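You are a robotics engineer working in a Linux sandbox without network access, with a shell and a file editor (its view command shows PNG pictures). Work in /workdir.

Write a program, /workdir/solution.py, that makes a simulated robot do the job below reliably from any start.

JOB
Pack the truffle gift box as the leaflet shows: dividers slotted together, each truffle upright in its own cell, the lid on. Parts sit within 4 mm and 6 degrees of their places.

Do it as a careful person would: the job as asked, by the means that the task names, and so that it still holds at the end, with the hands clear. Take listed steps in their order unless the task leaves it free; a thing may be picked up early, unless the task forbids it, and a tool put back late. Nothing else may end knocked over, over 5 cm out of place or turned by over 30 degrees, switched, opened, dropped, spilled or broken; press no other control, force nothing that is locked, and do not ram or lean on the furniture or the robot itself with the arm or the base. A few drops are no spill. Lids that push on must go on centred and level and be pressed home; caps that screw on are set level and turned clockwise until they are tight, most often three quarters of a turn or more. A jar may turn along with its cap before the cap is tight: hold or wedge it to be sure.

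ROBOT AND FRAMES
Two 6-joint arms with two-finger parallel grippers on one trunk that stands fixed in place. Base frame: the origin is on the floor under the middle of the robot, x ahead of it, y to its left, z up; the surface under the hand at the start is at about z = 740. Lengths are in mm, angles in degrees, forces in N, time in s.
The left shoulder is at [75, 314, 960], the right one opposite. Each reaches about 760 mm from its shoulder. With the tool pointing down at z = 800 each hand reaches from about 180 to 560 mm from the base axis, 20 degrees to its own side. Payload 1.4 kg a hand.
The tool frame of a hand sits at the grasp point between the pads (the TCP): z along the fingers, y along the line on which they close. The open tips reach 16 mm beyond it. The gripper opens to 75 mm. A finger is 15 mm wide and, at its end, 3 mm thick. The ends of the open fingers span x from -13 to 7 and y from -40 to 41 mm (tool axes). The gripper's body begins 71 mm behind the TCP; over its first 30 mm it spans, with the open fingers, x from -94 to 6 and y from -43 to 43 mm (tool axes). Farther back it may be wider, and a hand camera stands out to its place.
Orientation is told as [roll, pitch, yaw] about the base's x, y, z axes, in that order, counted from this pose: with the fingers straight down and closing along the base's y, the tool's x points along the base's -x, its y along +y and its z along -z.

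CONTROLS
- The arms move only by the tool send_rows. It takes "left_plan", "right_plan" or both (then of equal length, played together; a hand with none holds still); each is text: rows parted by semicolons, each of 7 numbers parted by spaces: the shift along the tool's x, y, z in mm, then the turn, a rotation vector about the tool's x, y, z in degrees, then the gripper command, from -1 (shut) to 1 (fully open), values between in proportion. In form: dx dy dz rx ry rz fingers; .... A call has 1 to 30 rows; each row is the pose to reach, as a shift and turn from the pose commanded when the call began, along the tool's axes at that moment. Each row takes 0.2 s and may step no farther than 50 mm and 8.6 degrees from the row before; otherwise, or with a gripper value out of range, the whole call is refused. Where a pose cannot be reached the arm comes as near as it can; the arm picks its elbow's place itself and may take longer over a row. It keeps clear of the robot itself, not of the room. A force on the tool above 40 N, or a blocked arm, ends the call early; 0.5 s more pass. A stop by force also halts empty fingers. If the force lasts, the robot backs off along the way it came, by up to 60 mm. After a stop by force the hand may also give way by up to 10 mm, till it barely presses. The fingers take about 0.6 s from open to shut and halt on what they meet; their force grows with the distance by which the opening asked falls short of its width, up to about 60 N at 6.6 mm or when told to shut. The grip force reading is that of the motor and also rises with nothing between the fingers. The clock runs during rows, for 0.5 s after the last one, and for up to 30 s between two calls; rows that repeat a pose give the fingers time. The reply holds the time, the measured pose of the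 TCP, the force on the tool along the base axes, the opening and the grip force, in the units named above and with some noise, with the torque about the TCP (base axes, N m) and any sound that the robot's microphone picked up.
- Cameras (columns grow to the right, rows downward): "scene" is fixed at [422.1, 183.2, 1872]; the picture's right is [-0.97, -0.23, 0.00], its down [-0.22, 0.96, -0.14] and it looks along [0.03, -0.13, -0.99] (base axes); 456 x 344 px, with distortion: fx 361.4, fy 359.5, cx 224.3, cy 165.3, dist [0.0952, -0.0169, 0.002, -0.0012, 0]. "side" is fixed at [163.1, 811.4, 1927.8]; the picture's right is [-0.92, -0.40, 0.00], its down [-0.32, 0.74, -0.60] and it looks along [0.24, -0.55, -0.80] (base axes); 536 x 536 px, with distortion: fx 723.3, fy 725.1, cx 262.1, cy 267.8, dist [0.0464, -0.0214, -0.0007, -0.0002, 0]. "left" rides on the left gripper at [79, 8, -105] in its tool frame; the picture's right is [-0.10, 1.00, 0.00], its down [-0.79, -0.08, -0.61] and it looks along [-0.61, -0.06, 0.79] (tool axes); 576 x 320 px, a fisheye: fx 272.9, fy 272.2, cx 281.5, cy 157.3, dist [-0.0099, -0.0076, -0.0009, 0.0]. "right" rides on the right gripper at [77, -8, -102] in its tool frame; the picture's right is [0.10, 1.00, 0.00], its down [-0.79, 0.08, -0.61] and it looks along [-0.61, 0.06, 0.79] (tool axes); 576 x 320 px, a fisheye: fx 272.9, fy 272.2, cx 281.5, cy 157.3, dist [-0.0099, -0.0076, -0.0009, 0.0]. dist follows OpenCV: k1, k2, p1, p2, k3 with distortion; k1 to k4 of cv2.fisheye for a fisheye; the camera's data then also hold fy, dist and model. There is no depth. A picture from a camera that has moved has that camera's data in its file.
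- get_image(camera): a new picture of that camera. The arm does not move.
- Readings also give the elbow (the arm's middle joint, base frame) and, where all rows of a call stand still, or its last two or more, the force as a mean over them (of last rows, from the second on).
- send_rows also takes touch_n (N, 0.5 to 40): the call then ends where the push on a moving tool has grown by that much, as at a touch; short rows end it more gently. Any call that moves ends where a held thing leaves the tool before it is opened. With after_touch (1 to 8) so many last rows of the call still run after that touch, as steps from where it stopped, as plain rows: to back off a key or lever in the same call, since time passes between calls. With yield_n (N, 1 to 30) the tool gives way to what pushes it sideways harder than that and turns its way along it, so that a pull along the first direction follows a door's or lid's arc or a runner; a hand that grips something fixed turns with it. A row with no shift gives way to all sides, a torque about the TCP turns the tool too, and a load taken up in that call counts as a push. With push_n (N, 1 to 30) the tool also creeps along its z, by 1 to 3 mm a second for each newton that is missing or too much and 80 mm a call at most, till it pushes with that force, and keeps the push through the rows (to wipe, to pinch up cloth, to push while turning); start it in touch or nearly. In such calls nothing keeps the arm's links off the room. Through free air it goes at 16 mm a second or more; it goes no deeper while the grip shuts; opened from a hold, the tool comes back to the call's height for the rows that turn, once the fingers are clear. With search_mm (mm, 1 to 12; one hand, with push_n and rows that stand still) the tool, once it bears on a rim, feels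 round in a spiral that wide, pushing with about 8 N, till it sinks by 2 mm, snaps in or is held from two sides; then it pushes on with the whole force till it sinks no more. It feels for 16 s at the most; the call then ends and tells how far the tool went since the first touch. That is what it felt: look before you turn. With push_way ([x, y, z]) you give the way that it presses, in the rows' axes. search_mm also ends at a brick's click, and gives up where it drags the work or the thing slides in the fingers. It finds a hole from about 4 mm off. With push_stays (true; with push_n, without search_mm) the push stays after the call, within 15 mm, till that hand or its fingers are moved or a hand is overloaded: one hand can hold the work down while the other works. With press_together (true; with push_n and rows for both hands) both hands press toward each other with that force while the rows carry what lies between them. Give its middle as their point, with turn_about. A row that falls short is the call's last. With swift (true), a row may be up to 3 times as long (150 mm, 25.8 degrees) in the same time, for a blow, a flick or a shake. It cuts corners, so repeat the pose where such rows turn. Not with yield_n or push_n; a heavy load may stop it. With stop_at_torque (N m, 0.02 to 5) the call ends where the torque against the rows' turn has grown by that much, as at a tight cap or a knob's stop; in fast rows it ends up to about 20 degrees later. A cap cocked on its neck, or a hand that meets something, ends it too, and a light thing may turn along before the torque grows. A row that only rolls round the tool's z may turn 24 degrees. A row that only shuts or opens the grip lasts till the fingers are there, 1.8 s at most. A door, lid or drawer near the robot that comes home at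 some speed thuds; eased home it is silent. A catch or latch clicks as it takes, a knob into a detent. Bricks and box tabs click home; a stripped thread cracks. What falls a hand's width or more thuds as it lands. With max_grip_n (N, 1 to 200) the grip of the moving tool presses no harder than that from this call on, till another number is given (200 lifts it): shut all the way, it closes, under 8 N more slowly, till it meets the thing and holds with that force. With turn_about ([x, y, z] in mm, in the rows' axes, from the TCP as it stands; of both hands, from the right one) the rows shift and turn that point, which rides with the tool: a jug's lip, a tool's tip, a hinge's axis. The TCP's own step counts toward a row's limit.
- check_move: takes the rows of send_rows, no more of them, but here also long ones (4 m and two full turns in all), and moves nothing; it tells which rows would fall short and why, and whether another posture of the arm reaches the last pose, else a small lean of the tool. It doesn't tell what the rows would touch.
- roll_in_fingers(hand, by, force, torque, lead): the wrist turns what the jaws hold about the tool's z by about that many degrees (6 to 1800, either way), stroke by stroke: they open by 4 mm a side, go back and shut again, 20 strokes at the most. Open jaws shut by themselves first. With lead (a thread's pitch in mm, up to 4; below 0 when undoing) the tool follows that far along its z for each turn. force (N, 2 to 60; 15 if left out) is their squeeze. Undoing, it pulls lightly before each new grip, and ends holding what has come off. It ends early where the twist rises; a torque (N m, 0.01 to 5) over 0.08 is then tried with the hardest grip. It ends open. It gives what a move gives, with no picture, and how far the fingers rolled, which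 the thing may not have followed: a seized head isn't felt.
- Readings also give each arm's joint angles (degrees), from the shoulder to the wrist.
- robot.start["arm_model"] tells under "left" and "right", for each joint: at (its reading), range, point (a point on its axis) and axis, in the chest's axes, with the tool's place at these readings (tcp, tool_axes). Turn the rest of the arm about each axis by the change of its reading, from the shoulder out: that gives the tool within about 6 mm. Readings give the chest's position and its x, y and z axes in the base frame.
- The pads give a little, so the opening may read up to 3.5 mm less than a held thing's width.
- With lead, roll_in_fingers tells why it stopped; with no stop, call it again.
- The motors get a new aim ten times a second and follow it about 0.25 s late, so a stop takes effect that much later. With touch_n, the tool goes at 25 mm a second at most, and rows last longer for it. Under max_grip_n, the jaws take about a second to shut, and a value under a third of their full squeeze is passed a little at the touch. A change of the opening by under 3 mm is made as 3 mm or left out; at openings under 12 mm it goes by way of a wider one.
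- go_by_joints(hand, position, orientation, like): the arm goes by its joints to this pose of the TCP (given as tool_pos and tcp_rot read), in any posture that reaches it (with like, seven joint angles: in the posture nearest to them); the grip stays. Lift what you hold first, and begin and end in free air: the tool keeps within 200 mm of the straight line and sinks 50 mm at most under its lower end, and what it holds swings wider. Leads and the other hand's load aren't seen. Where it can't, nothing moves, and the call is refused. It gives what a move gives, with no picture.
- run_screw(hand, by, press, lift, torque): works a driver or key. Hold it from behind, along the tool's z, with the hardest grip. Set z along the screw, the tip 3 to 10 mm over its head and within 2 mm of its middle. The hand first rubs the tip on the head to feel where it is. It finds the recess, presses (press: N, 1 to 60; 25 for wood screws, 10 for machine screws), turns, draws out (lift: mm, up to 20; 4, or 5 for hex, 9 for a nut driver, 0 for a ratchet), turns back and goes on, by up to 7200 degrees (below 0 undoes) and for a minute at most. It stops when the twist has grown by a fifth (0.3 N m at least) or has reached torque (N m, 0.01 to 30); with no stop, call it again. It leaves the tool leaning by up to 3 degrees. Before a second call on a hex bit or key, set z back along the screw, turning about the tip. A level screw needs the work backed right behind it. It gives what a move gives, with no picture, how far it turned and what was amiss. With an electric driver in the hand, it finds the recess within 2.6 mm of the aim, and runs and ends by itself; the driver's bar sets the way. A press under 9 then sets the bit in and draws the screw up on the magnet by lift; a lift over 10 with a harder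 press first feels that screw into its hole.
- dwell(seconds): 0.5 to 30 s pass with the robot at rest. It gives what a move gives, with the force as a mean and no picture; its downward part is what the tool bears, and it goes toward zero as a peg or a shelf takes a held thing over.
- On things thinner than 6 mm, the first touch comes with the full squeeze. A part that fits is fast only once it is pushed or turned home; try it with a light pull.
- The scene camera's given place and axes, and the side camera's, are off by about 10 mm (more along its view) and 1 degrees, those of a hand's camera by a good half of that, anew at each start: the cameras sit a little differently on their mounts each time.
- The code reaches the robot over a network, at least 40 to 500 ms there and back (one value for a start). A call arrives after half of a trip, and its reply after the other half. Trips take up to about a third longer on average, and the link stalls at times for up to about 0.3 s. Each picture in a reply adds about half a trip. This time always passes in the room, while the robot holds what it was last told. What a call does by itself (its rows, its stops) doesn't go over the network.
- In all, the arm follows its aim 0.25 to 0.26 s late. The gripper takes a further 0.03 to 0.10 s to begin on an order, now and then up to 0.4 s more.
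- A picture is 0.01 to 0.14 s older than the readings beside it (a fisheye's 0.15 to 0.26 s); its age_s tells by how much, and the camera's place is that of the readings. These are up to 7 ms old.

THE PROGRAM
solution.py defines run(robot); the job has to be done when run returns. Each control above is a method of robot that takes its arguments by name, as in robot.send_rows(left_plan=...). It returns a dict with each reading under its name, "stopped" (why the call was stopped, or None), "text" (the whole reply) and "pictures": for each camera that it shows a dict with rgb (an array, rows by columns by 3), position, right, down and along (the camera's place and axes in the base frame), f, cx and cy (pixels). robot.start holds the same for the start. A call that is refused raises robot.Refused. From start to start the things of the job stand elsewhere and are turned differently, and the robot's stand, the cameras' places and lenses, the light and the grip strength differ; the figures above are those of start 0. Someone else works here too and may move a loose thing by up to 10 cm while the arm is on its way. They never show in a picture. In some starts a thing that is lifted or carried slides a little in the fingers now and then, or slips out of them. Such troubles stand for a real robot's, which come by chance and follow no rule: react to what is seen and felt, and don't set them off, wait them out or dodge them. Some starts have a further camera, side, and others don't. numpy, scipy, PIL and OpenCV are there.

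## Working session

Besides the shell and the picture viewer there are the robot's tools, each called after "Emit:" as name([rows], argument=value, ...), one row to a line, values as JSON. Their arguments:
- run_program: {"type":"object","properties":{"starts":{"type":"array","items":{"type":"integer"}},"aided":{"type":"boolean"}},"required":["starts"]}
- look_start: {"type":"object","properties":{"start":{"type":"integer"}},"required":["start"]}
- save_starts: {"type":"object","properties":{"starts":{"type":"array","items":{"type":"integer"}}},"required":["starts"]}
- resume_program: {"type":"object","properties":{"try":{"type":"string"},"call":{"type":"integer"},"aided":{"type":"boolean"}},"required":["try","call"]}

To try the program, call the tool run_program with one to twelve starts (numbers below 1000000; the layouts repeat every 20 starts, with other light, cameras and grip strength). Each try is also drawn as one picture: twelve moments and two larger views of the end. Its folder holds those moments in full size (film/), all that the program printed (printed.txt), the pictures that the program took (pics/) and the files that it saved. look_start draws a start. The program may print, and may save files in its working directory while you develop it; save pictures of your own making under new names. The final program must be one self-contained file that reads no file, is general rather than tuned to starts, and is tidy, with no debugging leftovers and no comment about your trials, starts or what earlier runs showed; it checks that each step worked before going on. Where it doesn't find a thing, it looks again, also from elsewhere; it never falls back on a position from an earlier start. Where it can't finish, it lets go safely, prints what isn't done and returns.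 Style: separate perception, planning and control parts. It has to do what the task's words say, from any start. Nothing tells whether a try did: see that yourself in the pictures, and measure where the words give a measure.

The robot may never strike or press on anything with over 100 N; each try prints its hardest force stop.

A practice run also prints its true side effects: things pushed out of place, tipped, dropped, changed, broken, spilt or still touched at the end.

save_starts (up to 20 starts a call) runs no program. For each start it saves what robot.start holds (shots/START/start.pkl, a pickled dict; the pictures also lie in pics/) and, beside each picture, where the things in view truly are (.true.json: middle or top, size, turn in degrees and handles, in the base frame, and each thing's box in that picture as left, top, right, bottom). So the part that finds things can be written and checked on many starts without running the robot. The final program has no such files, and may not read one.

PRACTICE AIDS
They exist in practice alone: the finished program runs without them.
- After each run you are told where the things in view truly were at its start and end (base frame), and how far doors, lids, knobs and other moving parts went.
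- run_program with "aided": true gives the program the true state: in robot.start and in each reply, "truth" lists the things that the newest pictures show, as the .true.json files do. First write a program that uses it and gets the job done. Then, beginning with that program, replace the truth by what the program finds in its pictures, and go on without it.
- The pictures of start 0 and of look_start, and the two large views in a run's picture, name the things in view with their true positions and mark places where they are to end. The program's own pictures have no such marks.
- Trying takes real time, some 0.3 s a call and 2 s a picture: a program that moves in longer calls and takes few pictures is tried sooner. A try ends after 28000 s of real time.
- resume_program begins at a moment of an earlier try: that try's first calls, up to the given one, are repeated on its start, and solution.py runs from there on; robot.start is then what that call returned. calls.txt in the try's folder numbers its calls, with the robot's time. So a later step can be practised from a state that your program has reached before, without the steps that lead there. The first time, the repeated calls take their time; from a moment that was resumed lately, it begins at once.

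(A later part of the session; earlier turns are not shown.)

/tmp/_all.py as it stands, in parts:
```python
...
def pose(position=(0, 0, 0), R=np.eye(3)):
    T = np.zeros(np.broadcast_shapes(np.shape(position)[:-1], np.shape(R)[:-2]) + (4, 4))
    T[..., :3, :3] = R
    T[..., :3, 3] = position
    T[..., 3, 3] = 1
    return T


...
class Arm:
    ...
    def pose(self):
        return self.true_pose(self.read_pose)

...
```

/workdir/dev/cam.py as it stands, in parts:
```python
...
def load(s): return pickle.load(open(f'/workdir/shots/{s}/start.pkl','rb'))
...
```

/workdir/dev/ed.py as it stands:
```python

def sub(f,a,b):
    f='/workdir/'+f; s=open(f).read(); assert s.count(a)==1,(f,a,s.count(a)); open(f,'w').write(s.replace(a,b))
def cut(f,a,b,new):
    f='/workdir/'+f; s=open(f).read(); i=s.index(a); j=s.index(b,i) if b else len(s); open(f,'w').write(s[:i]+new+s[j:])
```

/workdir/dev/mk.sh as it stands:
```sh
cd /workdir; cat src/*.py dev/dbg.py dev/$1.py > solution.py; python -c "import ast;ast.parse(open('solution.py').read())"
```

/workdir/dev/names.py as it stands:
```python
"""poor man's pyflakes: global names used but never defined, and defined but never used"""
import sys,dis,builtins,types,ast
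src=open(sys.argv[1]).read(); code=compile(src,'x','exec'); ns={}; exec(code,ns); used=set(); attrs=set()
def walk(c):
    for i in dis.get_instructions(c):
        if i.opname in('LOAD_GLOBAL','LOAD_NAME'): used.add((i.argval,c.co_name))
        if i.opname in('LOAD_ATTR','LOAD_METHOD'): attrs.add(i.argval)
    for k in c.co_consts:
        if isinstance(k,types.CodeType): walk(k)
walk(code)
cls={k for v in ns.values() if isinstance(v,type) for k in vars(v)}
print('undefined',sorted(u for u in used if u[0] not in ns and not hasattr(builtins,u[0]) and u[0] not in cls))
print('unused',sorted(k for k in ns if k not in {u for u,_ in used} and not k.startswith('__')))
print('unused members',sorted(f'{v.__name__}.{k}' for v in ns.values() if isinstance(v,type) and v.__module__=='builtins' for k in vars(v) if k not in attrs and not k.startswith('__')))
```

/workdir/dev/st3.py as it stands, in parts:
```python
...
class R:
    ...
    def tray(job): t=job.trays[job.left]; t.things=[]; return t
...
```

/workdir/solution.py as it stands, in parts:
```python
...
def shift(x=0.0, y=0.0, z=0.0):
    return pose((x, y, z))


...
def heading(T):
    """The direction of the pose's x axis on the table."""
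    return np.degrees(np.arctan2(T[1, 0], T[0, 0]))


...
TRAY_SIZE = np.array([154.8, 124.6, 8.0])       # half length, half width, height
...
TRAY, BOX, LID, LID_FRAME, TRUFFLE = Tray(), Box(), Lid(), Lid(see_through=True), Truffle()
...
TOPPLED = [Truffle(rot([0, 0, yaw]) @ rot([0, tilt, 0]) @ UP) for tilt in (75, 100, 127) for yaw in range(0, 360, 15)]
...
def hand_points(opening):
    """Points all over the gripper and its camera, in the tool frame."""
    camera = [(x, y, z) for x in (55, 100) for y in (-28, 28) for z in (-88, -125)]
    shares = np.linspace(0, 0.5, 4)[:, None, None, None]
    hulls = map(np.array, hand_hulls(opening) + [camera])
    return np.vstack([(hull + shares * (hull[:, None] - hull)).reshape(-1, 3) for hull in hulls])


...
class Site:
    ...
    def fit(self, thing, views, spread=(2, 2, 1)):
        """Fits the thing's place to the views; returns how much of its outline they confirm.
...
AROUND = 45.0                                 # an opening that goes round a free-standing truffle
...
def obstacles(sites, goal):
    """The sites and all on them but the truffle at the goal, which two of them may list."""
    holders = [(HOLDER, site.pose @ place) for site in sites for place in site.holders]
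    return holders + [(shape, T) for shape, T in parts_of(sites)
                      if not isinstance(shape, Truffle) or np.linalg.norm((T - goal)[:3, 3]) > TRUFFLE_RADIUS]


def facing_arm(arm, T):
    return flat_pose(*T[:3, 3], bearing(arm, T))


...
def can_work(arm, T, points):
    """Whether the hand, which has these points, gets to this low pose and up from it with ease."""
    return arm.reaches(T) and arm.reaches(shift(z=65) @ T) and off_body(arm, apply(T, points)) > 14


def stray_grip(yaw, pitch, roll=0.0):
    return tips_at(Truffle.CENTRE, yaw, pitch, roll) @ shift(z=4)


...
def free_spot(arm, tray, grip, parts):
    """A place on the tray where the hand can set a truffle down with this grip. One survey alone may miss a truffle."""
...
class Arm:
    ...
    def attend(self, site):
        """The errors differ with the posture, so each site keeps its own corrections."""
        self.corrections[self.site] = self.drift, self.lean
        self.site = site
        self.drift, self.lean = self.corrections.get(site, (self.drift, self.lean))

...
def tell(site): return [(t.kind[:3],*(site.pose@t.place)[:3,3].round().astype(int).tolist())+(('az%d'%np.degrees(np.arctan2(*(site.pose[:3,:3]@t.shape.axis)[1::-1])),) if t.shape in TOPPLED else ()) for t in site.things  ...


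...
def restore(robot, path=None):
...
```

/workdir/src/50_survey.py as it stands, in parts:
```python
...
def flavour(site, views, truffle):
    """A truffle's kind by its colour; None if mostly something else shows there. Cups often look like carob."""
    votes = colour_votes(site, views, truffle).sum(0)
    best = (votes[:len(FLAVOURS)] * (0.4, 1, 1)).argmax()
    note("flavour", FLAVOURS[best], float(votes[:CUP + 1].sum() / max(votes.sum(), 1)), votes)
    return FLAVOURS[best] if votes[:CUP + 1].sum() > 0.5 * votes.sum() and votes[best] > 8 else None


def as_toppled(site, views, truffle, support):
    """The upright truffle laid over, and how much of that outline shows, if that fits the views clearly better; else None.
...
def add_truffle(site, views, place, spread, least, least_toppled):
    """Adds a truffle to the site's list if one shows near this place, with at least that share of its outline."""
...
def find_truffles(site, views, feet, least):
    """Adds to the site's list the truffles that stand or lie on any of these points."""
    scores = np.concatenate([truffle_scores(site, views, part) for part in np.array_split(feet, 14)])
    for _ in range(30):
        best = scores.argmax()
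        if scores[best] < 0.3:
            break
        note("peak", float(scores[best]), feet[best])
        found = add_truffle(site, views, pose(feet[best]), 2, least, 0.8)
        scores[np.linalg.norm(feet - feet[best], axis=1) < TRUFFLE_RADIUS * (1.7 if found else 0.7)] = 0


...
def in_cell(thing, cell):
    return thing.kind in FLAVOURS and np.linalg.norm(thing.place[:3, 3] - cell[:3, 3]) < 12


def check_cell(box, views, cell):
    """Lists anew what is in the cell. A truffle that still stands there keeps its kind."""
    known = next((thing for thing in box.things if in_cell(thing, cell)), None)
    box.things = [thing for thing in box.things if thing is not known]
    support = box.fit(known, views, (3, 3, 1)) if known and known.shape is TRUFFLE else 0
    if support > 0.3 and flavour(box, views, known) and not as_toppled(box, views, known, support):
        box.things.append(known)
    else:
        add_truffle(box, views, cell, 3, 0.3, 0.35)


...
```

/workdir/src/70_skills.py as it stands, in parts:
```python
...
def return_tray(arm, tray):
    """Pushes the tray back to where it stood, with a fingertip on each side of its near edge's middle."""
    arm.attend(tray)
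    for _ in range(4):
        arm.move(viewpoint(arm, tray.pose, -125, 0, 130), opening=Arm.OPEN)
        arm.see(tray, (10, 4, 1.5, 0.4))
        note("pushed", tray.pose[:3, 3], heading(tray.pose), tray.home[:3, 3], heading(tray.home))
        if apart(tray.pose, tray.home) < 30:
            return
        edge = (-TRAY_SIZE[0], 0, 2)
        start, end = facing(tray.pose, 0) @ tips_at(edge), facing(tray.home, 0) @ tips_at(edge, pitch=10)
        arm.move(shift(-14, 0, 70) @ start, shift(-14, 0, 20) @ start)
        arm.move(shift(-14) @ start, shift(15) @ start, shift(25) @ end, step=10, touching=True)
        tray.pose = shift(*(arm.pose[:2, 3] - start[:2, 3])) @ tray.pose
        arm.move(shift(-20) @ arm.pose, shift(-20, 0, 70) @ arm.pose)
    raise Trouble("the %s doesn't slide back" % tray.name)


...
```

View /tmp/a.png

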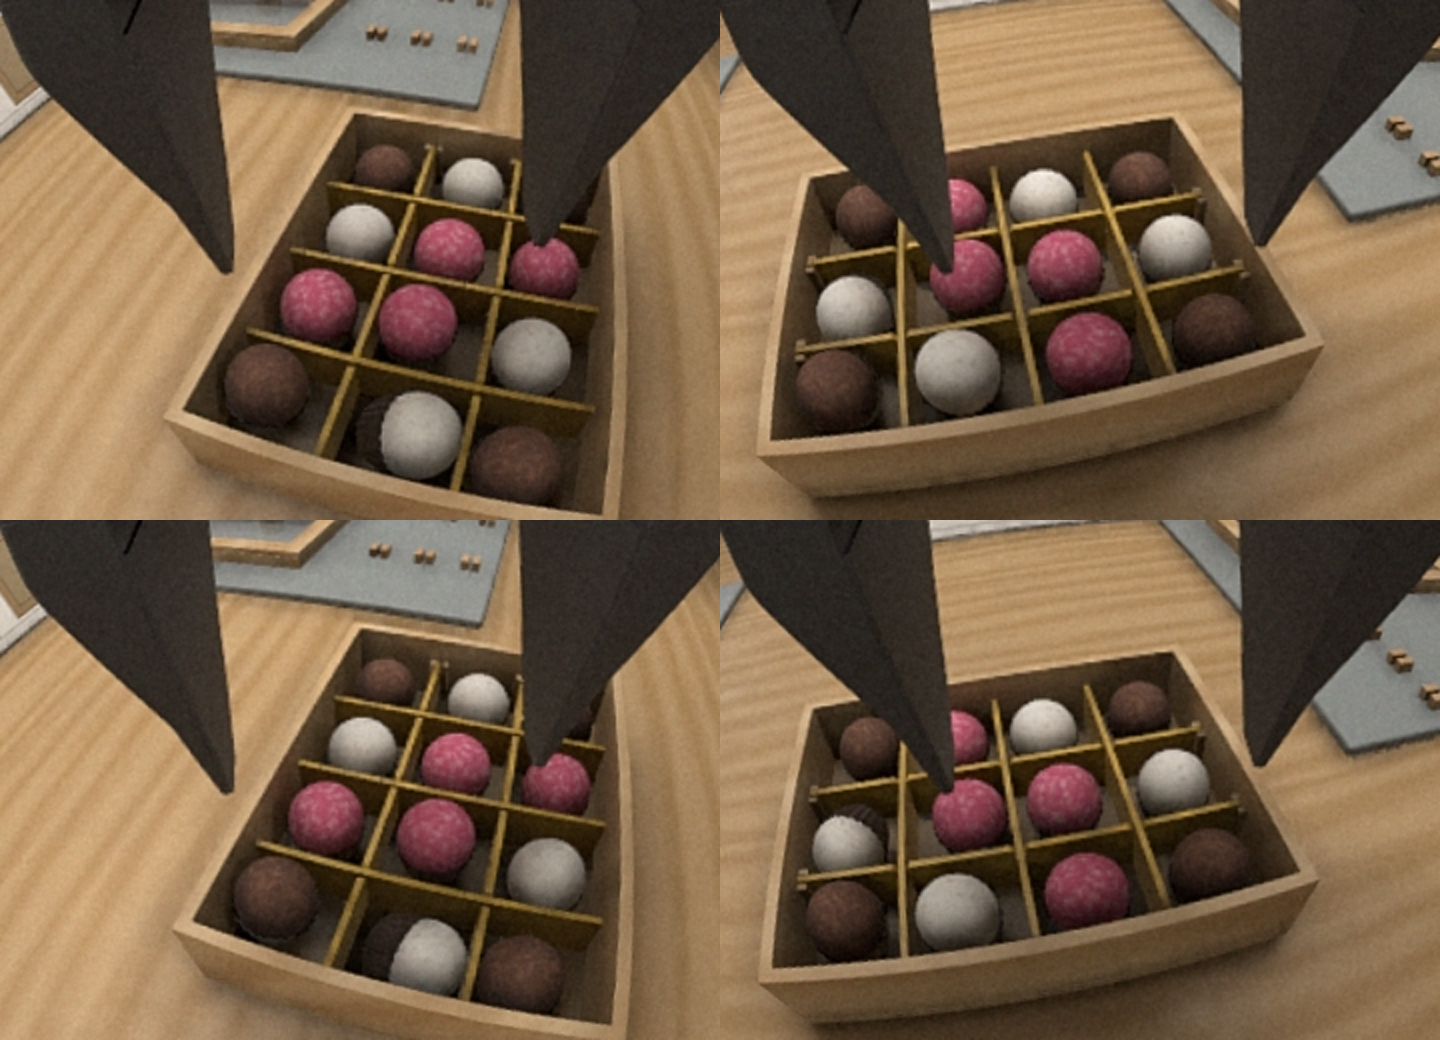

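```bash
cd /workdir && cat > /tmp/e.py <<'EOF'
exec(open('dev/ed.py').read())
sub('src/50_survey.py', '''    """Lists anew what is in the cell. A truffle that still stands there keeps its kind."""
    known = next((thing for thing in box.things if in_cell(thing, cell)), None)
    box.things = [thing for thing in box.things if thing is not known]
    support = box.fit(known, views, (3, 3, 1)) if known and known.shape is TRUFFLE else 0
    if support > 0.3 and flavour(box, views, known) and not as_toppled(box, views, known, support):
        box.things.append(known)
''', '''    """Lists anew what is in the cell. A truffle that is still there keeps its kind, and if it lay, it counts as lying."""
    known = next((thing for thing in box.things if in_cell(thing, cell)), None)
    box.things = [thing for thing in box.things if thing is not known]
    support = box.fit(known, views, (3, 3, 1)) if known else 0
    is_there = support > 0.3 and flavour(box, views, known)
    if is_there and (known.shape in TOPPLED or not as_toppled(box, views, known, support)):
        box.things.append(known)
''')
sub('src/70_skills.py', '''    """Pushes the tray back to where it stood, with a fingertip on each side of its near edge's middle."""
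    arm.attend(tray)
    for _ in range(4):
''', '''    """Pushes the tray back to where it stood, with a fingertip on each side of its near edge's middle.

    The edge is low and the tips may ride over it, so each further push is aimed lower.
    """
    arm.attend(tray)
    for height in (2, 0.5, -1, -2):
''')
sub('src/70_skills.py', "edge = (-TRAY_SIZE[0], 0, 2)", "edge = (-TRAY_SIZE[0], 0, height)")
EOF
python /tmp/e.py && sh dev/mk.sh e8 && python dev/names.py solution.py | head
```

```text
undefined [('_s', '<module>')]
unused ['MOVES', 'TOPPLED_0', 'TOPPLED_1', 'TOPPLED_10', 'TOPPLED_11', 'TOPPLED_12', 'TOPPLED_13', 'TOPPLED_14', 'TOPPLED_15', 'TOPPLED_16', 'TOPPLED_17', 'TOPPLED_18', 'TOPPLED_19', 'TOPPLED_2', 'TOPPLED_20', 'TOPPLED_21', 'TOPPLED_22', 'TOPPLED_23', 'TOPPLED_24', 'TOPPLED_25', 'TOPPLED_26', 'TOPPLED_27', 'TOPPLED_28', 'TOPPLED_29', 'TOPPLED_3', 'TOPPLED_30', 'TOPPLED_31', 'TOPPLED_32', 'TOPPLED_33', 'TOPPLED_34', 'TOPPLED_35', 'TOPPLED_36', 'TOPPLED_37', 'TOPPLED_38', 'TOPPLED_39', 'TOPPLED_4', 'TOPPLED_40', 'TOPPLED_41', 'TOPPLED_42', 'TOPPLED_43', 'TOPPLED_44', 'TOPPLED_45', 'TOPPLED_46', 'TOPPLED_47', 'TOPPLED_48', 'TOPPLED_49', 'TOPPLED_5', 'TOPPLED_50', 'TOPPLED_51', 'TOPPLED_52', 'TOPPLED_53', 'TOPPLED_54', 'TOPPLED_55', 'TOPPLED_56', 'TOPPLED_57', 'TOPPLED_58', 'TOPPLED_59', 'TOPPLED_6', 'TOPPLED_60', 'TOPPLED_61', 'TOPPLED_62', 'TOPPLED_63', 'TOPPLED_64', 'TOPPLED_65', 'TOPPLED_66', 'TOPPLED_67', 'TOPPLED_68', 'TOPPLED_69', 'TOPPLED_7', 'TOPPLED_70', 'TOPPLED_71', 'TOPPLED_8', 'TOPPLED_9', 'report', 'run']
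unused members []
```

Emit:
resume_program(try="104_start9046", call=682)

```text
start 9046: the program ran to its end; ended at 2006 s after 569 calls; force stops 0; side effects: none; picture: runs/108_start9046/film.png
truly, at the start (base frame, mm): gift box middle [566.0, -10.0, 759.0], turned -113.0 degrees; long divider middle [658.0, 350.0, 759.0], turned -90.0 degrees; long divider middle [698.0, 350.0, 759.0], turned -90.0 degrees; short divider middle [448.0, -275.0, 759.0], turned -90.0 degrees; short divider middle [483.0, -275.0, 759.0], turned -90.0 degrees; short divider middle [518.0, -275.0, 759.0], turned -90.0 degrees; carob truffle middle [468.0, 437.0, 763.0], turned -90.0 degrees; carob truffle middle [468.0, 379.0, 763.0], turned -90.0 degrees; carob truffle middle [468.0, 321.0, 763.0], turned -90.0 degrees; carob truffle middle [468.0, 263.0, 763.0], turned -90.0 degrees; coconut truffle middle [528.0, 437.0, 763.0], turned -90.0 degrees; coconut truffle middle [528.0, 379.0, 763.0], turned -90.0 degrees; coconut truffle middle [528.0, 321.0, 763.0], turned -90.0 degrees; coconut truffle middle [528.0, 263.0, 763.0], turned -90.0 degrees; raspberry truffle middle [588.0, 437.0, 763.0], turned -90.0 degrees; raspberry truffle middle [588.0, 379.0, 763.0], turned -90.0 degrees
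truly, at the end (base frame, mm): gift box middle [417.0, 11.0, 759.0], turned -89.0 degrees; long divider middle [396.0, 11.0, 756.0], turned -89.0 degrees; long divider middle [438.0, 12.0, 756.0], turned -89.0 degrees; short divider middle [417.0, 12.0, 756.0], turned -179.0 degrees; short divider middle [416.0, 54.0, 756.0], turned -179.0 degrees; short divider middle [418.0, -31.0, 756.0], turned -179.0 degrees; carob truffle middle [461.0, -50.0, 760.0], turned -117.0 degrees; carob truffle middle [459.0, 72.0, 760.0], turned -104.0 degrees; carob truffle middle [376.0, -52.0, 760.0], turned -101.0 degrees; carob truffle middle [373.0, 75.0, 760.0], turned -92.0 degrees; coconut truffle middle [459.0, -9.0, 760.0], turned -109.0 degrees; coconut truffle middle [375.0, 32.0, 760.0], turned -104.0 degrees; coconut truffle middle [417.0, -52.0, 760.0], turned 172.0 degrees; coconut truffle middle [573.0, 358.0, 762.0], turned -52.0 degrees; raspberry truffle middle [460.0, 32.0, 760.0], turned -111.0 degrees; raspberry truffle middle [376.0, -9.0, 760.0], turned -106.0 degrees
resumed /workdir/runs/104_start9046/cp_04.pkl
Trouble (check the truffles): a truffle stays off its place
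Trouble (check the truffles): a truffle is missing from its cell
Trouble (check the truffles): can't find a coconut
Trouble (check the truffles): can't find a coconut
Trouble (check the truffles): can't find a coconut
Trouble (check the truffles): can't find a coconut
Trouble (check the truffles): can't find a coconut
Not done from check the truffles 1
```

```bash
cd /workdir && grep -v " move \| steer \|in_hand\| fit " runs/108_start9046/notes.txt | grep -n "inspect\|TROUBLE\|strays\|survey\|out \|rescued\|centred\|room\|righting\|stance 0... 0.[01][5-9] 0.10\|stance 0... 0.1. 0.10" | cut -c1-180 | head -60; awk '/rescued/{f=1} f' runs/108_start9046/notes.txt | grep -v " move " | head -50 | cut -c1-170
```

```text
29: 687   65 inspect +3.6,-3.9 +0.7,+0.8 -4.8,-6.2 +1.7,+2.2 -1.2,+5.1 +0.3,+2.1 +3.5,-5.8 +2.8,+3.4 -3.2,-5.3 +1.5,-0.6 +1.5,-2.7 -0.3,-0.8
36: 702   95 centred [ 3.54 -3.41] []
43: 718  132 centred [-6.32 -6.3 ] []
50: 733  157 centred [ 1.32 -0.23] []
58: 751  195 centred [3.78 2.5 ] []
65: 767  220 centred [ 3.26 -0.78] []
73: 786  250 centred [2.68 1.17] []
81: 805  280 centred [-3.68  1.14] []
88: 821  307 centred [ 2.19 -0.57] []
100: 825  313 stance 0.79 0.10 0.10
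102: 825  313 stance 0.68 0.08 0.10
117: 825  314 inspect +3.1,-4.7 +0.7,+0.6 -4.5,-5.9 +1.2,-0.1 +3.5,+2.7 +0.3,+2.0 +3.2,-0.3 +2.6,+1.4 -3.6,+1.4 +1.5,-0.7 +1.8,-0.2 -0.4,-0.8
125: 844  351 centred [3.81 0.13] []
131: 857  372 centred [-2.77 -4.79] []
137: 870  394 centred [4.03 7.07] []
144: 885  416 centred [ 0.14 -0.  ] []
152: 900  441 centred [0.03 1.25] []
160: 915  464 centred [-0.56  2.02] []
187: 919  472 inspect +3.6,+1.0 +0.9,+0.6 -2.7,-3.9 +1.3,-0.1 +3.7,+6.6 +0.4,+1.9 +0.3,-0.2 +0.2,+1.0 -0.4,+1.8 +1.4,-0.7 +1.7,-0.1 -0.5,-0.9
192: 930  493 centred [1.55 0.87] []
198: 943  515 centred [-2.21 -1.22] []
205: 958  539 centred [5.17 3.33] []
232: 962  546 inspect +1.4,+0.9 +0.3,+0.9 -2.2,-0.9 +1.2,+0.2 +4.6,+5.0 +0.3,+1.9 +0.3,-0.1 +0.2,+1.1 -0.3,+1.8 +1.3,-0.8 +1.9,-0.1 -0.6,-0.7
238: 975  570 centred [4.49 1.72] []
239: 975  570 TROUBLE check the truffles a truffle stays off its place
252: 982  584 stance 0.68 0.18 0.10
254: 982  584 stance 0.70 0.16 0.10
269: 982  585 inspect +1.5,+1.1 +0.3,+0.8 -2.3,-0.6 +1.2,+0.2 None +0.4,+1.9 +0.3,-0.1 +0.2,+1.0 -0.3,+1.7 +1.4,-0.8 +2.0,-0.2 -0.4,-0.9
270: 982  585 TROUBLE check the truffles a truffle is missing from its cell
342: 995  616 strays [('car', 461, -45, 745), ('coc', 417, -45, 745), ('car', 376, -45, 745), ('coc', 461, -4, 745), ('ras', 420, -2, 745), ('ras', 378, -1, 745), ('ras', 463, 37, 
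346:1001  633 survey []
351:1012  653 centred [ 3.07 -3.13] []
358:1028  683 out [-0.04  0.14  1.18 -0.26 -0.31  0.68] [-0.4  0.4  3.6] []
360:1035  704 rescued []
373:1041  714 survey []
430:1051  736 strays [('car', 461, -45, 745), ('coc', 418, -46, 745), ('car', 377, -45, 745), ('coc', 461, -4, 745), ('ras', 421, -2, 745), ('ras', 378, -2, 745), ('ras', 463, 37, 
449:1057  751 survey [('coc', 580, 364, 748, 'az-90')]
456:1063  761 survey []
463:1069  771 survey []
473:1076  783 survey []
474:1076  783 TROUBLE check the truffles can't find a coconut
532:1089  810 strays [('car', 462, -45, 745), ('coc', 418, -45, 745), ('car', 377, -44, 745), ('coc', 461, -4, 745), ('ras', 421, -2, 745), ('ras', 378, -1, 745), ('ras', 463, 37, 
551:1095  827 survey [('coc', 579, 362, 748, 'az-105')]
558:1101  840 survey []
568:1107  851 survey []
578:1114  864 survey []
579:1114  864 TROUBLE check the truffles can't find a coconut
639:1127  892 strays [('car', 461, -45, 745), ('coc', 418, -46, 745), ('car', 377, -45, 745), ('coc', 461, -4, 745), ('ras', 421, -2, 745), ('ras', 378, -1, 745), ('ras', 463, 37, 
652:1133  907 survey []
662:1140  920 survey []
663:1140  920 TROUBLE check the truffles can't find a coconut
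723:1153  947 strays [('car', 461, -45, 745), ('coc', 417, -45, 745), ('car', 377, -45, 745), ('coc', 461, -4, 745), ('ras', 421, -2, 745), ('ras', 378, -1, 745), ('ras', 463, 37, 
730:1159  961 survey []
743:1166  972 survey []
744:1166  972 TROUBLE check the truffles can't find a coconut
800:1179  996 strays [('car', 461, -45, 745), ('coc', 418, -45, 745), ('car', 377, -45, 745), ('coc', 461, -4, 745), ('ras', 421, -2, 745), ('ras', 378, -1, 745), ('ras', 463, 37, 
807:1185 1008 survey []
817:1192 1019 survey []
818:1192 1019 TROUBLE check the truffles can't find a coconut
1035  704 rescued []
1037  707 locate left left tray 1.00 [ 0.79  4.04  0.17 -0.76 -0.07  0.29]
1039  710 locate left left tray 1.00 [-0.84 -3.81 -0.2   0.47 -0.06 -0.09]
1041  713 locate left left tray 1.00 [ 1.34  0.26  0.07 -0.31  0.22 -0.12]
1041  714 peak 0.61 [-7.3  5.4  8. ]
1041  714 fit truffle 0.70 [-0.88 -1.78 -0.    0.  ]
1041  714 flavour coconut 1.00 [  0.   193.59   0.    47.44   0.     0.     0.  ]
1041  714 fit truffle 0.78 [ 0.2 -0.3 -0.   0. ]
1041  714 fit truffle 0.77 [-1.02 -1.46  0.   -0.  ]
1041  714 fit truffle 0.65 [-0.27 -0.23  0.    0.  ]
1041  714 fit truffle 0.66 [-1.08 -0.76  0.   -0.  ]
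1041  714 fit truffle 0.58 [-0.74 -0.22  0.    0.  ]
1041  714 fit truffle 0.55 [ 0.73  0.62  0.   -0.  ]
1041  714 fit truffle 0.52 [ 1.04  0.93  0.   -0.  ]
1041  714 fit truffle 0.56 [-0.68  0.07  0.    0.  ]
1041  714 fit truffle 0.63 [-0.07  0.2  -0.   -0.  ]
1041  714 fit truffle 0.53 [-0.75 -0.21  0.   -0.  ]
1041  714 fit truffle 0.60 [-0.65 -0.01  0.   -0.  ]
1041  714 fit truffle 0.48 [-0.77 -0.2   0.   -0.  ]
1041  714 stance 0.70 0.25 1.00
1041  714 peak 0.33 [ 170.2 -137.1    0. ]
1041  714 fit truffle 0.32 [-2.05  1.07  0.   -0.  ]
1041  714 flavour coconut 0.99 [  0.   164.31   0.     0.53   1.23   0.     0.  ]
1041  714 fit truffle 0.37 [-0.69  1.09  0.    0.  ]
1041  714 fit truffle 0.40 [-0.67  1.04 -0.    0.  ]
1041  714 fit truffle 0.37 [-0.46  1.08  0.    0.  ]
1041  714 fit truffle 0.43 [-0.9   0.94  0.    0.  ]
1041  714 fit truffle 0.30 [-0.38  1.99  0.    0.  ]
1041  714 fit truffle 0.31 [-0.56  1.02 -0.    0.  ]
1041  714 fit truffle 0.35 [-1.23  0.88  0.   -0.  ]
1041  714 fit truffle 0.32 [-1.1   0.97 -0.    0.  ]
1041  714 fit truffle 0.30 [-0.54  1.19 -0.    0.  ]
1041  714 fit truffle 0.30 [0.19 3.21 0.   0.  ]
1041  714 fit truffle 0.35 [-1.12  0.97  0.    0.  ]
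1041  714 fit truffle 0.30 [-0.36  1.79 -0.    0.  ]
1041  714 stance 0.32 0.18 1.00
1041  714 peak 0.30 [ 172.7 -124.6    0. ]
1041  714 fit truffle 0.33 [-1.31 -0.03 -0.   -0.  ]
1041  714 flavour coconut 0.78 [  0.   150.2    0.     7.95  43.42   1.05   0.  ]
1041  714 fit truffle 0.41 [ 1.86 -1.64 -0.   -0.  ]
1041  714 fit truffle 0.52 [ 2.53 -1.09  0.   -0.  ]
1041  714 fit truffle 0.48 [ 2.54 -0.68  0.    0.  ]
1041  714 fit truffle 0.41 [ 2.1  -1.71 -0.   -0.  ]
1041  714 fit truffle 0.49 [ 2.24 -0.94 -0.    0.  ]
1041  714 fit truffle 0.48 [ 2.06 -0.13  0.    0.  ]
1041  714 fit truffle 0.43 [ 2.39 -1.15 -0.   -0.  ]
1041  714 fit truffle 0.39 [ 2.31 -1.21 -0.   -0.  ]
1041  714 fit truffle 0.41 [ 2.56 -0.5   0.    0.  ]
1041  714 fit truffle 0.45 [ 2.13 -1.02 -0.   -0.  ]
1041  714 fit truffle 0.46 [ 1.78 -2.03  0.    0.  ]
```

```bash
cd /workdir && cat > dev/t55.py <<'EOF'
"""peaks that pass as upright and fit better as lying"""
import glob, re, numpy as np
n = 0
for f in sorted(glob.glob('runs/*/notes.txt')):
    if int(f[5:8]) < 60: continue
    peak = None; fits = []; fl = None
    for l in open(f):
        w = l.split()
        if len(w) < 4: continue
        if w[2] == 'peak': peak = ' '.join(w[3:]); fits = []
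        elif w[2] == 'fit' and w[3] == 'truffle': fits.append(float(w[4]))
        elif w[2] == 'flavour': fl = w[3:5]
        elif w[2] == 'stance' and peak and len(w) > 5 and w[5] == '1.00':
            n += 1; s, g = float(w[3]), float(w[4]); z = float(peak.replace(']', '').split()[-1])
            if g > 0.08 and (s > 0.55 or max(fits[1:]) > 0.66): print(f[5:19], w[0], peak, fl, 'up', s, 'lying<=', max(fits[1:]), 'gain', g)
            peak = None
print(n)
EOF
python dev/t55.py | cut -c1-150 | awk '{k=$1; c[k]++; if (c[k]<=7) print}' | tail -90
```

```text
071_start6033/ 396 0.69 [-24.8 90.4 8. ] ['coconut', '1.00'] up 0.46 lying<= 0.82 gain 0.71
071_start6033/ 396 0.68 [-122.3 110.4 8. ] ['coconut', '0.98'] up 0.59 lying<= 0.73 gain 0.52
071_start6033/ 396 0.65 [10.2 95.4 8. ] ['raspberry', '1.00'] up 0.55 lying<= 0.86 gain 0.73
071_start6033/ 396 0.62 [ 30.2 -94.6 8. ] ['raspberry', '1.00'] up 0.69 lying<= 0.91 gain 0.61
071_start6033/ 396 0.62 [-114.8 27.9 8. ] ['carob', '1.00'] up 0.71 lying<= 0.95 gain 0.5
071_start6033/ 396 0.60 [-109.8 -92.1 8. ] ['carob', '1.00'] up 0.74 lying<= 0.92 gain 0.6
071_start6033/ 396 0.59 [-49.8 -29.6 8. ] ['coconut', '1.00'] up 0.71 lying<= 0.88 gain 0.52
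077_start6033/ 396 0.69 [-122.3 110.4 8. ] ['coconut', '0.98'] up 0.56 lying<= 0.75 gain 0.47
077_start6033/ 396 0.68 [-24.8 90.4 8. ] ['coconut', '1.00'] up 0.46 lying<= 0.79 gain 0.68
077_start6033/ 396 0.67 [10.2 95.4 8. ] ['raspberry', '1.00'] up 0.53 lying<= 0.86 gain 0.71
077_start6033/ 396 0.63 [ 30.2 -94.6 8. ] ['raspberry', '1.00'] up 0.66 lying<= 0.93 gain 0.66
077_start6033/ 396 0.63 [-109.8 -89.6 8. ] ['carob', '1.00'] up 0.74 lying<= 0.94 gain 0.62
077_start6033/ 396 0.63 [-114.8 27.9 8. ] ['carob', '1.00'] up 0.66 lying<= 0.95 gain 0.53
077_start6033/ 396 0.57 [-49.8 -29.6 8. ] ['coconut', '1.00'] up 0.74 lying<= 0.87 gain 0.51
079_start6033/ 559 0.69 [ 30.2 -94.6 8. ] ['raspberry', '1.00'] up 0.67 lying<= 0.93 gain 0.67
079_start6033/ 559 0.58 [12.7 95.4 8. ] ['raspberry', '1.00'] up 0.52 lying<= 0.86 gain 0.71
079_start6033/ 559 0.56 [-82.3 85.4 8. ] ['coconut', '1.00'] up 0.57 lying<= 0.94 gain 0.84
079_start6033/ 559 0.70 [ 30.2 -94.6 8. ] ['raspberry', '1.00'] up 0.66 lying<= 0.95 gain 0.7
079_start6033/ 559 0.57 [12.7 95.4 8. ] ['raspberry', '1.00'] up 0.55 lying<= 0.92 gain 0.71
079_start6033/ 599 0.68 [62.7 17.9 8. ] ['carob', '1.00'] up 0.63 lying<= 0.97 gain 0.39
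079_start6033/ 599 0.66 [ 27.7 -94.6 8. ] ['raspberry', '1.00'] up 0.69 lying<= 0.94 gain 0.7
083_start82167 146 0.34 [172.7 105.4 0. ] ['coconut', '1.00'] up 0.31 lying<= 0.67 gain 0.5
083_start82167 146 0.31 [182.7 110.4 0. ] ['coconut', '0.99'] up 0.4 lying<= 0.72 gain 0.47
088_start4207/ 155 0.32 [167.7 105.4 0. ] ['coconut', '1.00'] up 0.41 lying<= 0.75 gain 0.47
097_start9006/ 145 0.33 [180.2 107.9 0. ] ['coconut', '1.00'] up 0.33 lying<= 0.68 gain 0.5
104_start9046/ 147 0.36 [180.2 107.9 0. ] ['coconut', '1.00'] up 0.35 lying<= 0.68 gain 0.49
104_start9046/ 147 0.33 [170.2 102.9 0. ] ['coconut', '1.00'] up 0.31 lying<= 0.71 gain 0.55
108_start9046/ 1041 0.61 [-7.3 5.4 8. ] ['coconut', '1.00'] up 0.7 lying<= 0.78 gain 0.25
108_start9046/ 1057 0.62 [-7.3 5.4 8. ] ['coconut', '1.00'] up 0.63 lying<= 0.81 gain 0.43
108_start9046/ 1057 0.61 [-7.3 5.4 8. ] ['coconut', '1.00'] up 0.62 lying<= 0.81 gain 0.43
108_start9046/ 1063 0.64 [-7.3 5.4 8. ] ['coconut', '1.00'] up 0.74 lying<= 0.76 gain 0.19
108_start9046/ 1069 0.61 [-7.3 5.4 8. ] ['coconut', '1.00'] up 0.73 lying<= 0.75 gain 0.2
108_start9046/ 1095 0.62 [-7.3 5.4 8. ] ['coconut', '1.00'] up 0.65 lying<= 0.82 gain 0.37
108_start9046/ 1095 0.61 [-7.3 5.4 8. ] ['coconut', '1.00'] up 0.67 lying<= 0.86 gain 0.41
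2649
```

```bash
cd /workdir && python dev/t55.py | awk '$3>0.4 && $3<0.56' | cut -c1-140 | head -20; echo ---; cat runs/*/notes.txt | awk '$3=="peak" && $0 ~ /27\. *\]/ {print $4}' | sort -n | tail -5
cat > /tmp/e.py <<'EOF'
exec(open('dev/ed.py').read())
sub('src/50_survey.py', '''        found = add_truffle(site, views, pose(feet[best]), 2, least, 0.8)
''', '''        least_toppled = 0.65 if scores[best] > 0.48 else 0.8   # with so many stances to try, a faint one may fit by chance
        found = add_truffle(site, views, pose(feet[best]), 2, least, least_toppled)
''')
EOF
python /tmp/e.py && sh dev/mk.sh e8; grep -n "checkpoint" runs/108_start9046/notes.txt; sed -n '1030,1045p' runs/108_start9046/calls.txt
```

```text
077_start6033/ 428 0.41 [-124.8 125.4 0. ] ['coconut', '0.94'] up 0.57 lying<= 0.6 gain 0.36
077_start6033/ 556 0.48 [-32.3 85.4 8. ] ['coconut', '1.00'] up 0.42 lying<= 0.73 gain 0.59
077_start6033/ 647 0.55 [10.2 95.4 8. ] ['raspberry', '1.00'] up 0.51 lying<= 0.84 gain 0.66
077_start6033/ 647 0.45 [-82.3 87.9 8. ] ['coconut', '1.00'] up 0.53 lying<= 0.89 gain 0.82
077_start6033/ 647 0.55 [10.2 95.4 8. ] ['raspberry', '1.00'] up 0.52 lying<= 0.85 gain 0.65
077_start6033/ 647 0.43 [-82.3 87.9 8. ] ['coconut', '0.99'] up 0.57 lying<= 0.95 gain 0.78
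077_start6033/ 705 0.55 [-22.3 80.4 8. ] ['carob', '1.00'] up 0.54 lying<= 0.71 gain 0.4
077_start6033/ 756 0.42 [-104.8 77.9 8. ] ['coconut', '1.00'] up 0.56 lying<= 0.55 gain 0.22
077_start6033/ 756 0.42 [-104.8 77.9 8. ] ['coconut', '1.00'] up 0.59 lying<= 0.58 gain 0.2
077_start6033/ 785 0.49 [-79.8 85.4 8. ] ['coconut', '1.00'] up 0.44 lying<= 0.97 gain 1.06
079_start6033/ 652 0.50 [-89.8 75.4 8. ] ['coconut', '1.00'] up 0.62 lying<= 0.62 gain 0.17
079_start6033/ 652 0.49 [-89.8 75.4 8. ] ['coconut', '1.00'] up 0.63 lying<= 0.66 gain 0.15
079_start6033/ 708 0.55 [-87.3 -37.1 8. ] ['carob', '1.00'] up 0.6 lying<= 0.81 gain 0.37
---
0.41
0.42
0.42
0.43
0.43
1: 682   53 checkpoint 04 call 682
2504:1192 1019 checkpoint 03 call 1192
2515:1200 1032 checkpoint 02 call 1200
2575:1243 1093 checkpoint 01 call 1243
1030 1567.4 s send_rows
1031 1568.7 s send_rows
1032 1573.5 s send_rows
1033 1576.2 s send_rows
1034 1577.9 s send_rows
1035 1579.8 s send_rows
1036 1582.6 s send_rows
1037 1582.8 s get_image
1038 1586.0 s send_rows
1039 1586.2 s get_image
1040 1589.3 s send_rows
1041 1589.5 s get_image
1042 1594.2 s send_rows
1043 1594.4 s get_image
1044 1597.7 s send_rows
1045 1597.9 s get_image
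```

Emit:
resume_program(try="104_start9046", call=682)

```text
start 9046: the program ran to its end; ended at 2039 s after 582 calls; force stops 0; side effects: none; picture: runs/109_start9046/film.png
truly, at the start (base frame, mm): gift box middle [566.0, -10.0, 759.0], turned -113.0 degrees; long divider middle [658.0, 350.0, 759.0], turned -90.0 degrees; long divider middle [698.0, 350.0, 759.0], turned -90.0 degrees; short divider middle [448.0, -275.0, 759.0], turned -90.0 degrees; short divider middle [483.0, -275.0, 759.0], turned -90.0 degrees; short divider middle [518.0, -275.0, 759.0], turned -90.0 degrees; carob truffle middle [468.0, 437.0, 763.0], turned -90.0 degrees; carob truffle middle [468.0, 379.0, 763.0], turned -90.0 degrees; carob truffle middle [468.0, 321.0, 763.0], turned -90.0 degrees; carob truffle middle [468.0, 263.0, 763.0], turned -90.0 degrees; coconut truffle middle [528.0, 437.0, 763.0], turned -90.0 degrees; coconut truffle middle [528.0, 379.0, 763.0], turned -90.0 degrees; coconut truffle middle [528.0, 321.0, 763.0], turned -90.0 degrees; coconut truffle middle [528.0, 263.0, 763.0], turned -90.0 degrees; raspberry truffle middle [588.0, 437.0, 763.0], turned -90.0 degrees; raspberry truffle middle [588.0, 379.0, 763.0], turned -90.0 degrees
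truly, at the end (base frame, mm): gift box middle [417.0, 11.0, 759.0], turned -89.0 degrees; long divider middle [396.0, 11.0, 756.0], turned -89.0 degrees; long divider middle [438.0, 11.0, 756.0], turned -89.0 degrees; short divider middle [417.0, 12.0, 756.0], turned -179.0 degrees; short divider middle [416.0, 53.0, 756.0], turned -179.0 degrees; short divider middle [418.0, -31.0, 756.0], turned -179.0 degrees; carob truffle middle [460.0, -50.0, 760.0], turned -117.0 degrees; carob truffle middle [459.0, 73.0, 760.0], turned -104.0 degrees; carob truffle middle [376.0, -53.0, 760.0], turned -101.0 degrees; carob truffle middle [374.0, 75.0, 760.0], turned -90.0 degrees; coconut truffle middle [461.0, -9.0, 760.0], turned -109.0 degrees; coconut truffle middle [376.0, 32.0, 760.0], turned -103.0 degrees; coconut truffle middle [417.0, -52.0, 760.0], turned 173.0 degrees; coconut truffle middle [571.0, 355.0, 762.0], turned 39.0 degrees; raspberry truffle middle [460.0, 32.0, 760.0], turned -111.0 degrees; raspberry truffle middle [377.0, -9.0, 760.0], turned -106.0 degrees
resumed /workdir/runs/108_start9046/cp_04.pkl
Trouble (check the truffles): a truffle stays off its place
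Trouble (check the truffles): a truffle is missing from its cell
Trouble (check the truffles): can't reach the left tray
Trouble (check the truffles): can't reach the left tray
Trouble (check the truffles): can't reach the left tray
Trouble (check the truffles): can't reach the left tray
Trouble (check the truffles): can't reach the left tray
Not done from check the truffles 1
```

```bash
cd /workdir; grep -n "TROUBLE\|survey\|rescued\|righting\|checkpoint" runs/109_start9046/notes.txt | cut -c1-150 | head -30; grep -n "def hand_points" -A14 src/*.py | cut -c1-150; cat dev/lib.py | head -30
```

```text
1: 682    1 checkpoint 04 call 682
528: 958  491 TROUBLE check the truffles a truffle stays off its place
729: 997  565 TROUBLE check the truffles a truffle is missing from its cell
932:1016  610 survey []
978:1051  692 rescued []
1052:1057  703 survey [('coc', 581, 361, 748, 'az-75')]
1341:1073  745 survey [('coc', 578, 362, 748, 'az-75')]
1342:1073  745 righting (np.float64(35.436025470521685), 105, 38, -12, -22)
1343:1073  745 TROUBLE check the truffles can't reach the left tray
1565:1092  791 survey [('coc', 578, 360, 748, 'az-90')]
1607:1098  805 survey [('coc', 580, 362, 748, 'az-75')]
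1608:1098  806 righting (np.float64(37.69800152786377), 75, 38, 0, -22)
1609:1098  806 TROUBLE check the truffles can't reach the left tray
1850:1117  852 survey [('coc', 578, 360, 748, 'az-75')]
1892:1123  866 survey [('coc', 579, 362, 748, 'az-75')]
1893:1123  867 righting (np.float64(35.4359655869161), 105, 38, -12, -22)
1894:1123  867 TROUBLE check the truffles can't reach the left tray
2196:1142  914 survey [('coc', 580, 361, 748, 'az-90')]
2270:1148  928 survey [('coc', 578, 362, 748, 'az-75')]
2271:1148  928 righting (np.float64(35.434004875681545), 105, 38, -12, -22)
2272:1148  928 TROUBLE check the truffles can't reach the left tray
2558:1167  976 survey [('coc', 579, 361, 748, 'az-75')]
2600:1173  991 survey [('coc', 580, 362, 748, 'az-75')]
2601:1173  991 righting (np.float64(37.6954867243581), 75, 38, 0, -22)
2602:1173  991 TROUBLE check the truffles can't reach the left tray
2603:1173  991 checkpoint 03 call 1173
2614:1181 1007 checkpoint 02 call 1181
2724:1256 1148 checkpoint 01 call 1256
src/25_shapes.py:300:def hand_points(opening):
src/25_shapes.py-301-    """Points all over the gripper and its camera, in the tool frame."""
src/25_shapes.py-302-    camera = [(x, y, z) for x in (55, 100) for y in (-28, 28) for z in (-88, -125)]
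src/25_shapes.py-303-    shares = np.linspace(0, 0.5, 4)[:, None, None, None]
src/25_shapes.py-304-    hulls = map(np.array, hand_hulls(opening) + [camera])
src/25_shapes.py-305-    return np.vstack([(hull + shares * (hull[:, None] - hull)).reshape(-1, 3) for hull in hulls])
import glob,pickle,json,sys
_src=''.join(open(f).read() for f in sorted(glob.glob('/workdir/src/*.py')))
open('/tmp/_all.py','w').write(_src)
exec(compile(_src,'/tmp/_all.py','exec'))
np.set_printoptions(precision=2,suppress=True,linewidth=170)
def load(s): return pickle.load(open(f'/workdir/shots/{s}/start.pkl','rb'))
def from_rpy(a): return Rotation.from_euler('xyz',a,degrees=True).as_matrix()@FINGERS_DOWN
def read_pose(d,h): return pose(d[h+'_tool_pos'],from_rpy(d[h+'_tcp_rot']))
def draw(view,pts,sc=2,cols=None,crop=None):
    im=cv2.resize(view.rgb[...,::-1],None,fx=sc,fy=sc,interpolation=cv2.INTER_CUBIC)
    if not isinstance(pts,list): pts=[pts]
    for k,P in enumerate(pts):
        c=(cols or [(0,255,0),(255,0,255),(255,255,0),(0,0,255),(255,0,0)])[k%5]
        for u in view.pixels(P):
            x,y=np.rint((u+.5)*sc-.5).astype(int)
            if 0<=x<im.shape[1] and 0<=y<im.shape[0]: im[y:y+1+(sc>2),x:x+1+(sc>2)]=c
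    if view.fisheye: im=im[::-1,::-1].copy()
    if crop: im=im[int(crop[1]*sc):int(crop[3]*sc),int(crop[0]*sc):int(crop[2]*sc)]
    return im
def sheet(ims,cols,out='/tmp/a.png'):
    H=max(i.shape[0] for i in ims);W=max(i.shape[1] for i in ims)
    ims=[cv2.copyMakeBorder(i,0,H-i.shape[0],0,W-i.shape[1],0) for i in ims]
    while len(ims)%cols: ims.append(ims[0]*0)
    cv2.imwrite(out,np.vstack([np.hstack(ims[i:i+cols]) for i in range(0,len(ims),cols)]))
class ShapeFit(Fit):
    """place(x)-> list of Edges in camera frames; for identification only"""
    def __init__(s,views,place,spread):
        Fit.__init__(s,[(v,e,None) for v,e in zip(views,place(np.zeros(len(spread))))],spread);s.place=place;s.views=views
    def _outlines(s,x,stride=1): return [v.outline(e.points,e.tangents) for v,e in zip(s.views,s.place(x))]
    def _jacobian(s,at,normals):
```

```bash
cd /workdir && cat > dev/t56.py <<'EOF'
import sys, time; sys.path.insert(0, 'dev')
src = open('solution.py').read().split("\nimport pickle, time")[0]
import pickle, os
os.chdir('/tmp'); exec(open('/workdir/solution.py').read())
class R:
    start = pickle.load(open('/workdir/shots/0/start.pkl', 'rb')); Refused = Exception
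job = restore(R, '/workdir/runs/109_start9046/cp_03.pkl')
arm = job.left; tray = job.trays[arm]; arm.attend(tray)
print(tray.pose[:3, 3], heading(tray.pose), tell(tray))
hand = hand_points(AROUND)
for pitch in (38, 20, 0, -10, -22):
    ok = [x for x in range(250, 760, 10) if can_work(arm, facing_arm(arm, shift(x, 350, 748)) @ stray_grip(0, pitch), hand)]
    t = time.time()
    try: s = (tray.pose @ free_spot(arm, tray, stray_grip(0, pitch), obstacles([job.box, job.lid, *job.trays.values()], tray.pose)))[:3, 3]
    except Trouble: s = None
    print(pitch, ok[0], ok[-1], s, round(time.time() - t, 2))
EOF
python dev/t56.py; python - <<'EOF'
import glob,json
xs=[]
for s in range(20):
    T=json.load(open(glob.glob(f'/workdir/shots/{s}/pics/*scene.true.json')[0]))
    T=T if isinstance(T,list) else T.get('things',T)
    tr=[t for t in T if 'truffle' in t['name']]
    c=[t.get('centre') or t.get('middle') for t in tr]
    print(s, min(v[0] for v in c), max(v[0] for v in c), min(v[1] for v in c), max(v[1] for v in c), end=' | ')
EOF
```

```text
resumed /workdir/runs/109_start9046/cp_03.pkl
[590.29 361.6  740.  ] -0.7736148962631623 [('coc', 580, 362, 748, 'az-75')]
38 370 680 [645.56 366.26 748.  ] 1.28
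20 340 600 [525.57 367.88 748.  ] 0.81
0 250 510 [505.57 368.15 748.  ] 0.33
-10 250 460 [465.03 328.69 748.  ] 0.06
-22 250 380 None 0.02
0 468.0 588.0 263.0 437.0 | 1 468.0 588.0 263.0 437.0 | 2 468.0 588.0 263.0 437.0 | 3 468.0 588.0 263.0 437.0 | 4 468.0 588.0 263.0 437.0 | 5 458.0 579.0 271.0 446.0 | 6 468.0 588.0 263.0 437.0 | 7 468.0 588.0 263.0 437.0 | 8 461.0 586.0 262.0 438.0 | 9 468.0 588.0 263.0 437.0 | 10 468.0 588.0 263.0 437.0 | 11 468.0 588.0 263.0 437.0 | 12 468.0 588.0 263.0 437.0 | 13 468.0 588.0 263.0 437.0 | 14 468.0 588.0 263.0 437.0 | 15 468.0 588.0 263.0 437.0 | 16 468.0 588.0 263.0 437.0 | 17 468.0 588.0 263.0 437.0 | 18 462.0 586.0 261.0 436.0 | 19 466.0 586.0 256.0 431.0 | 
```

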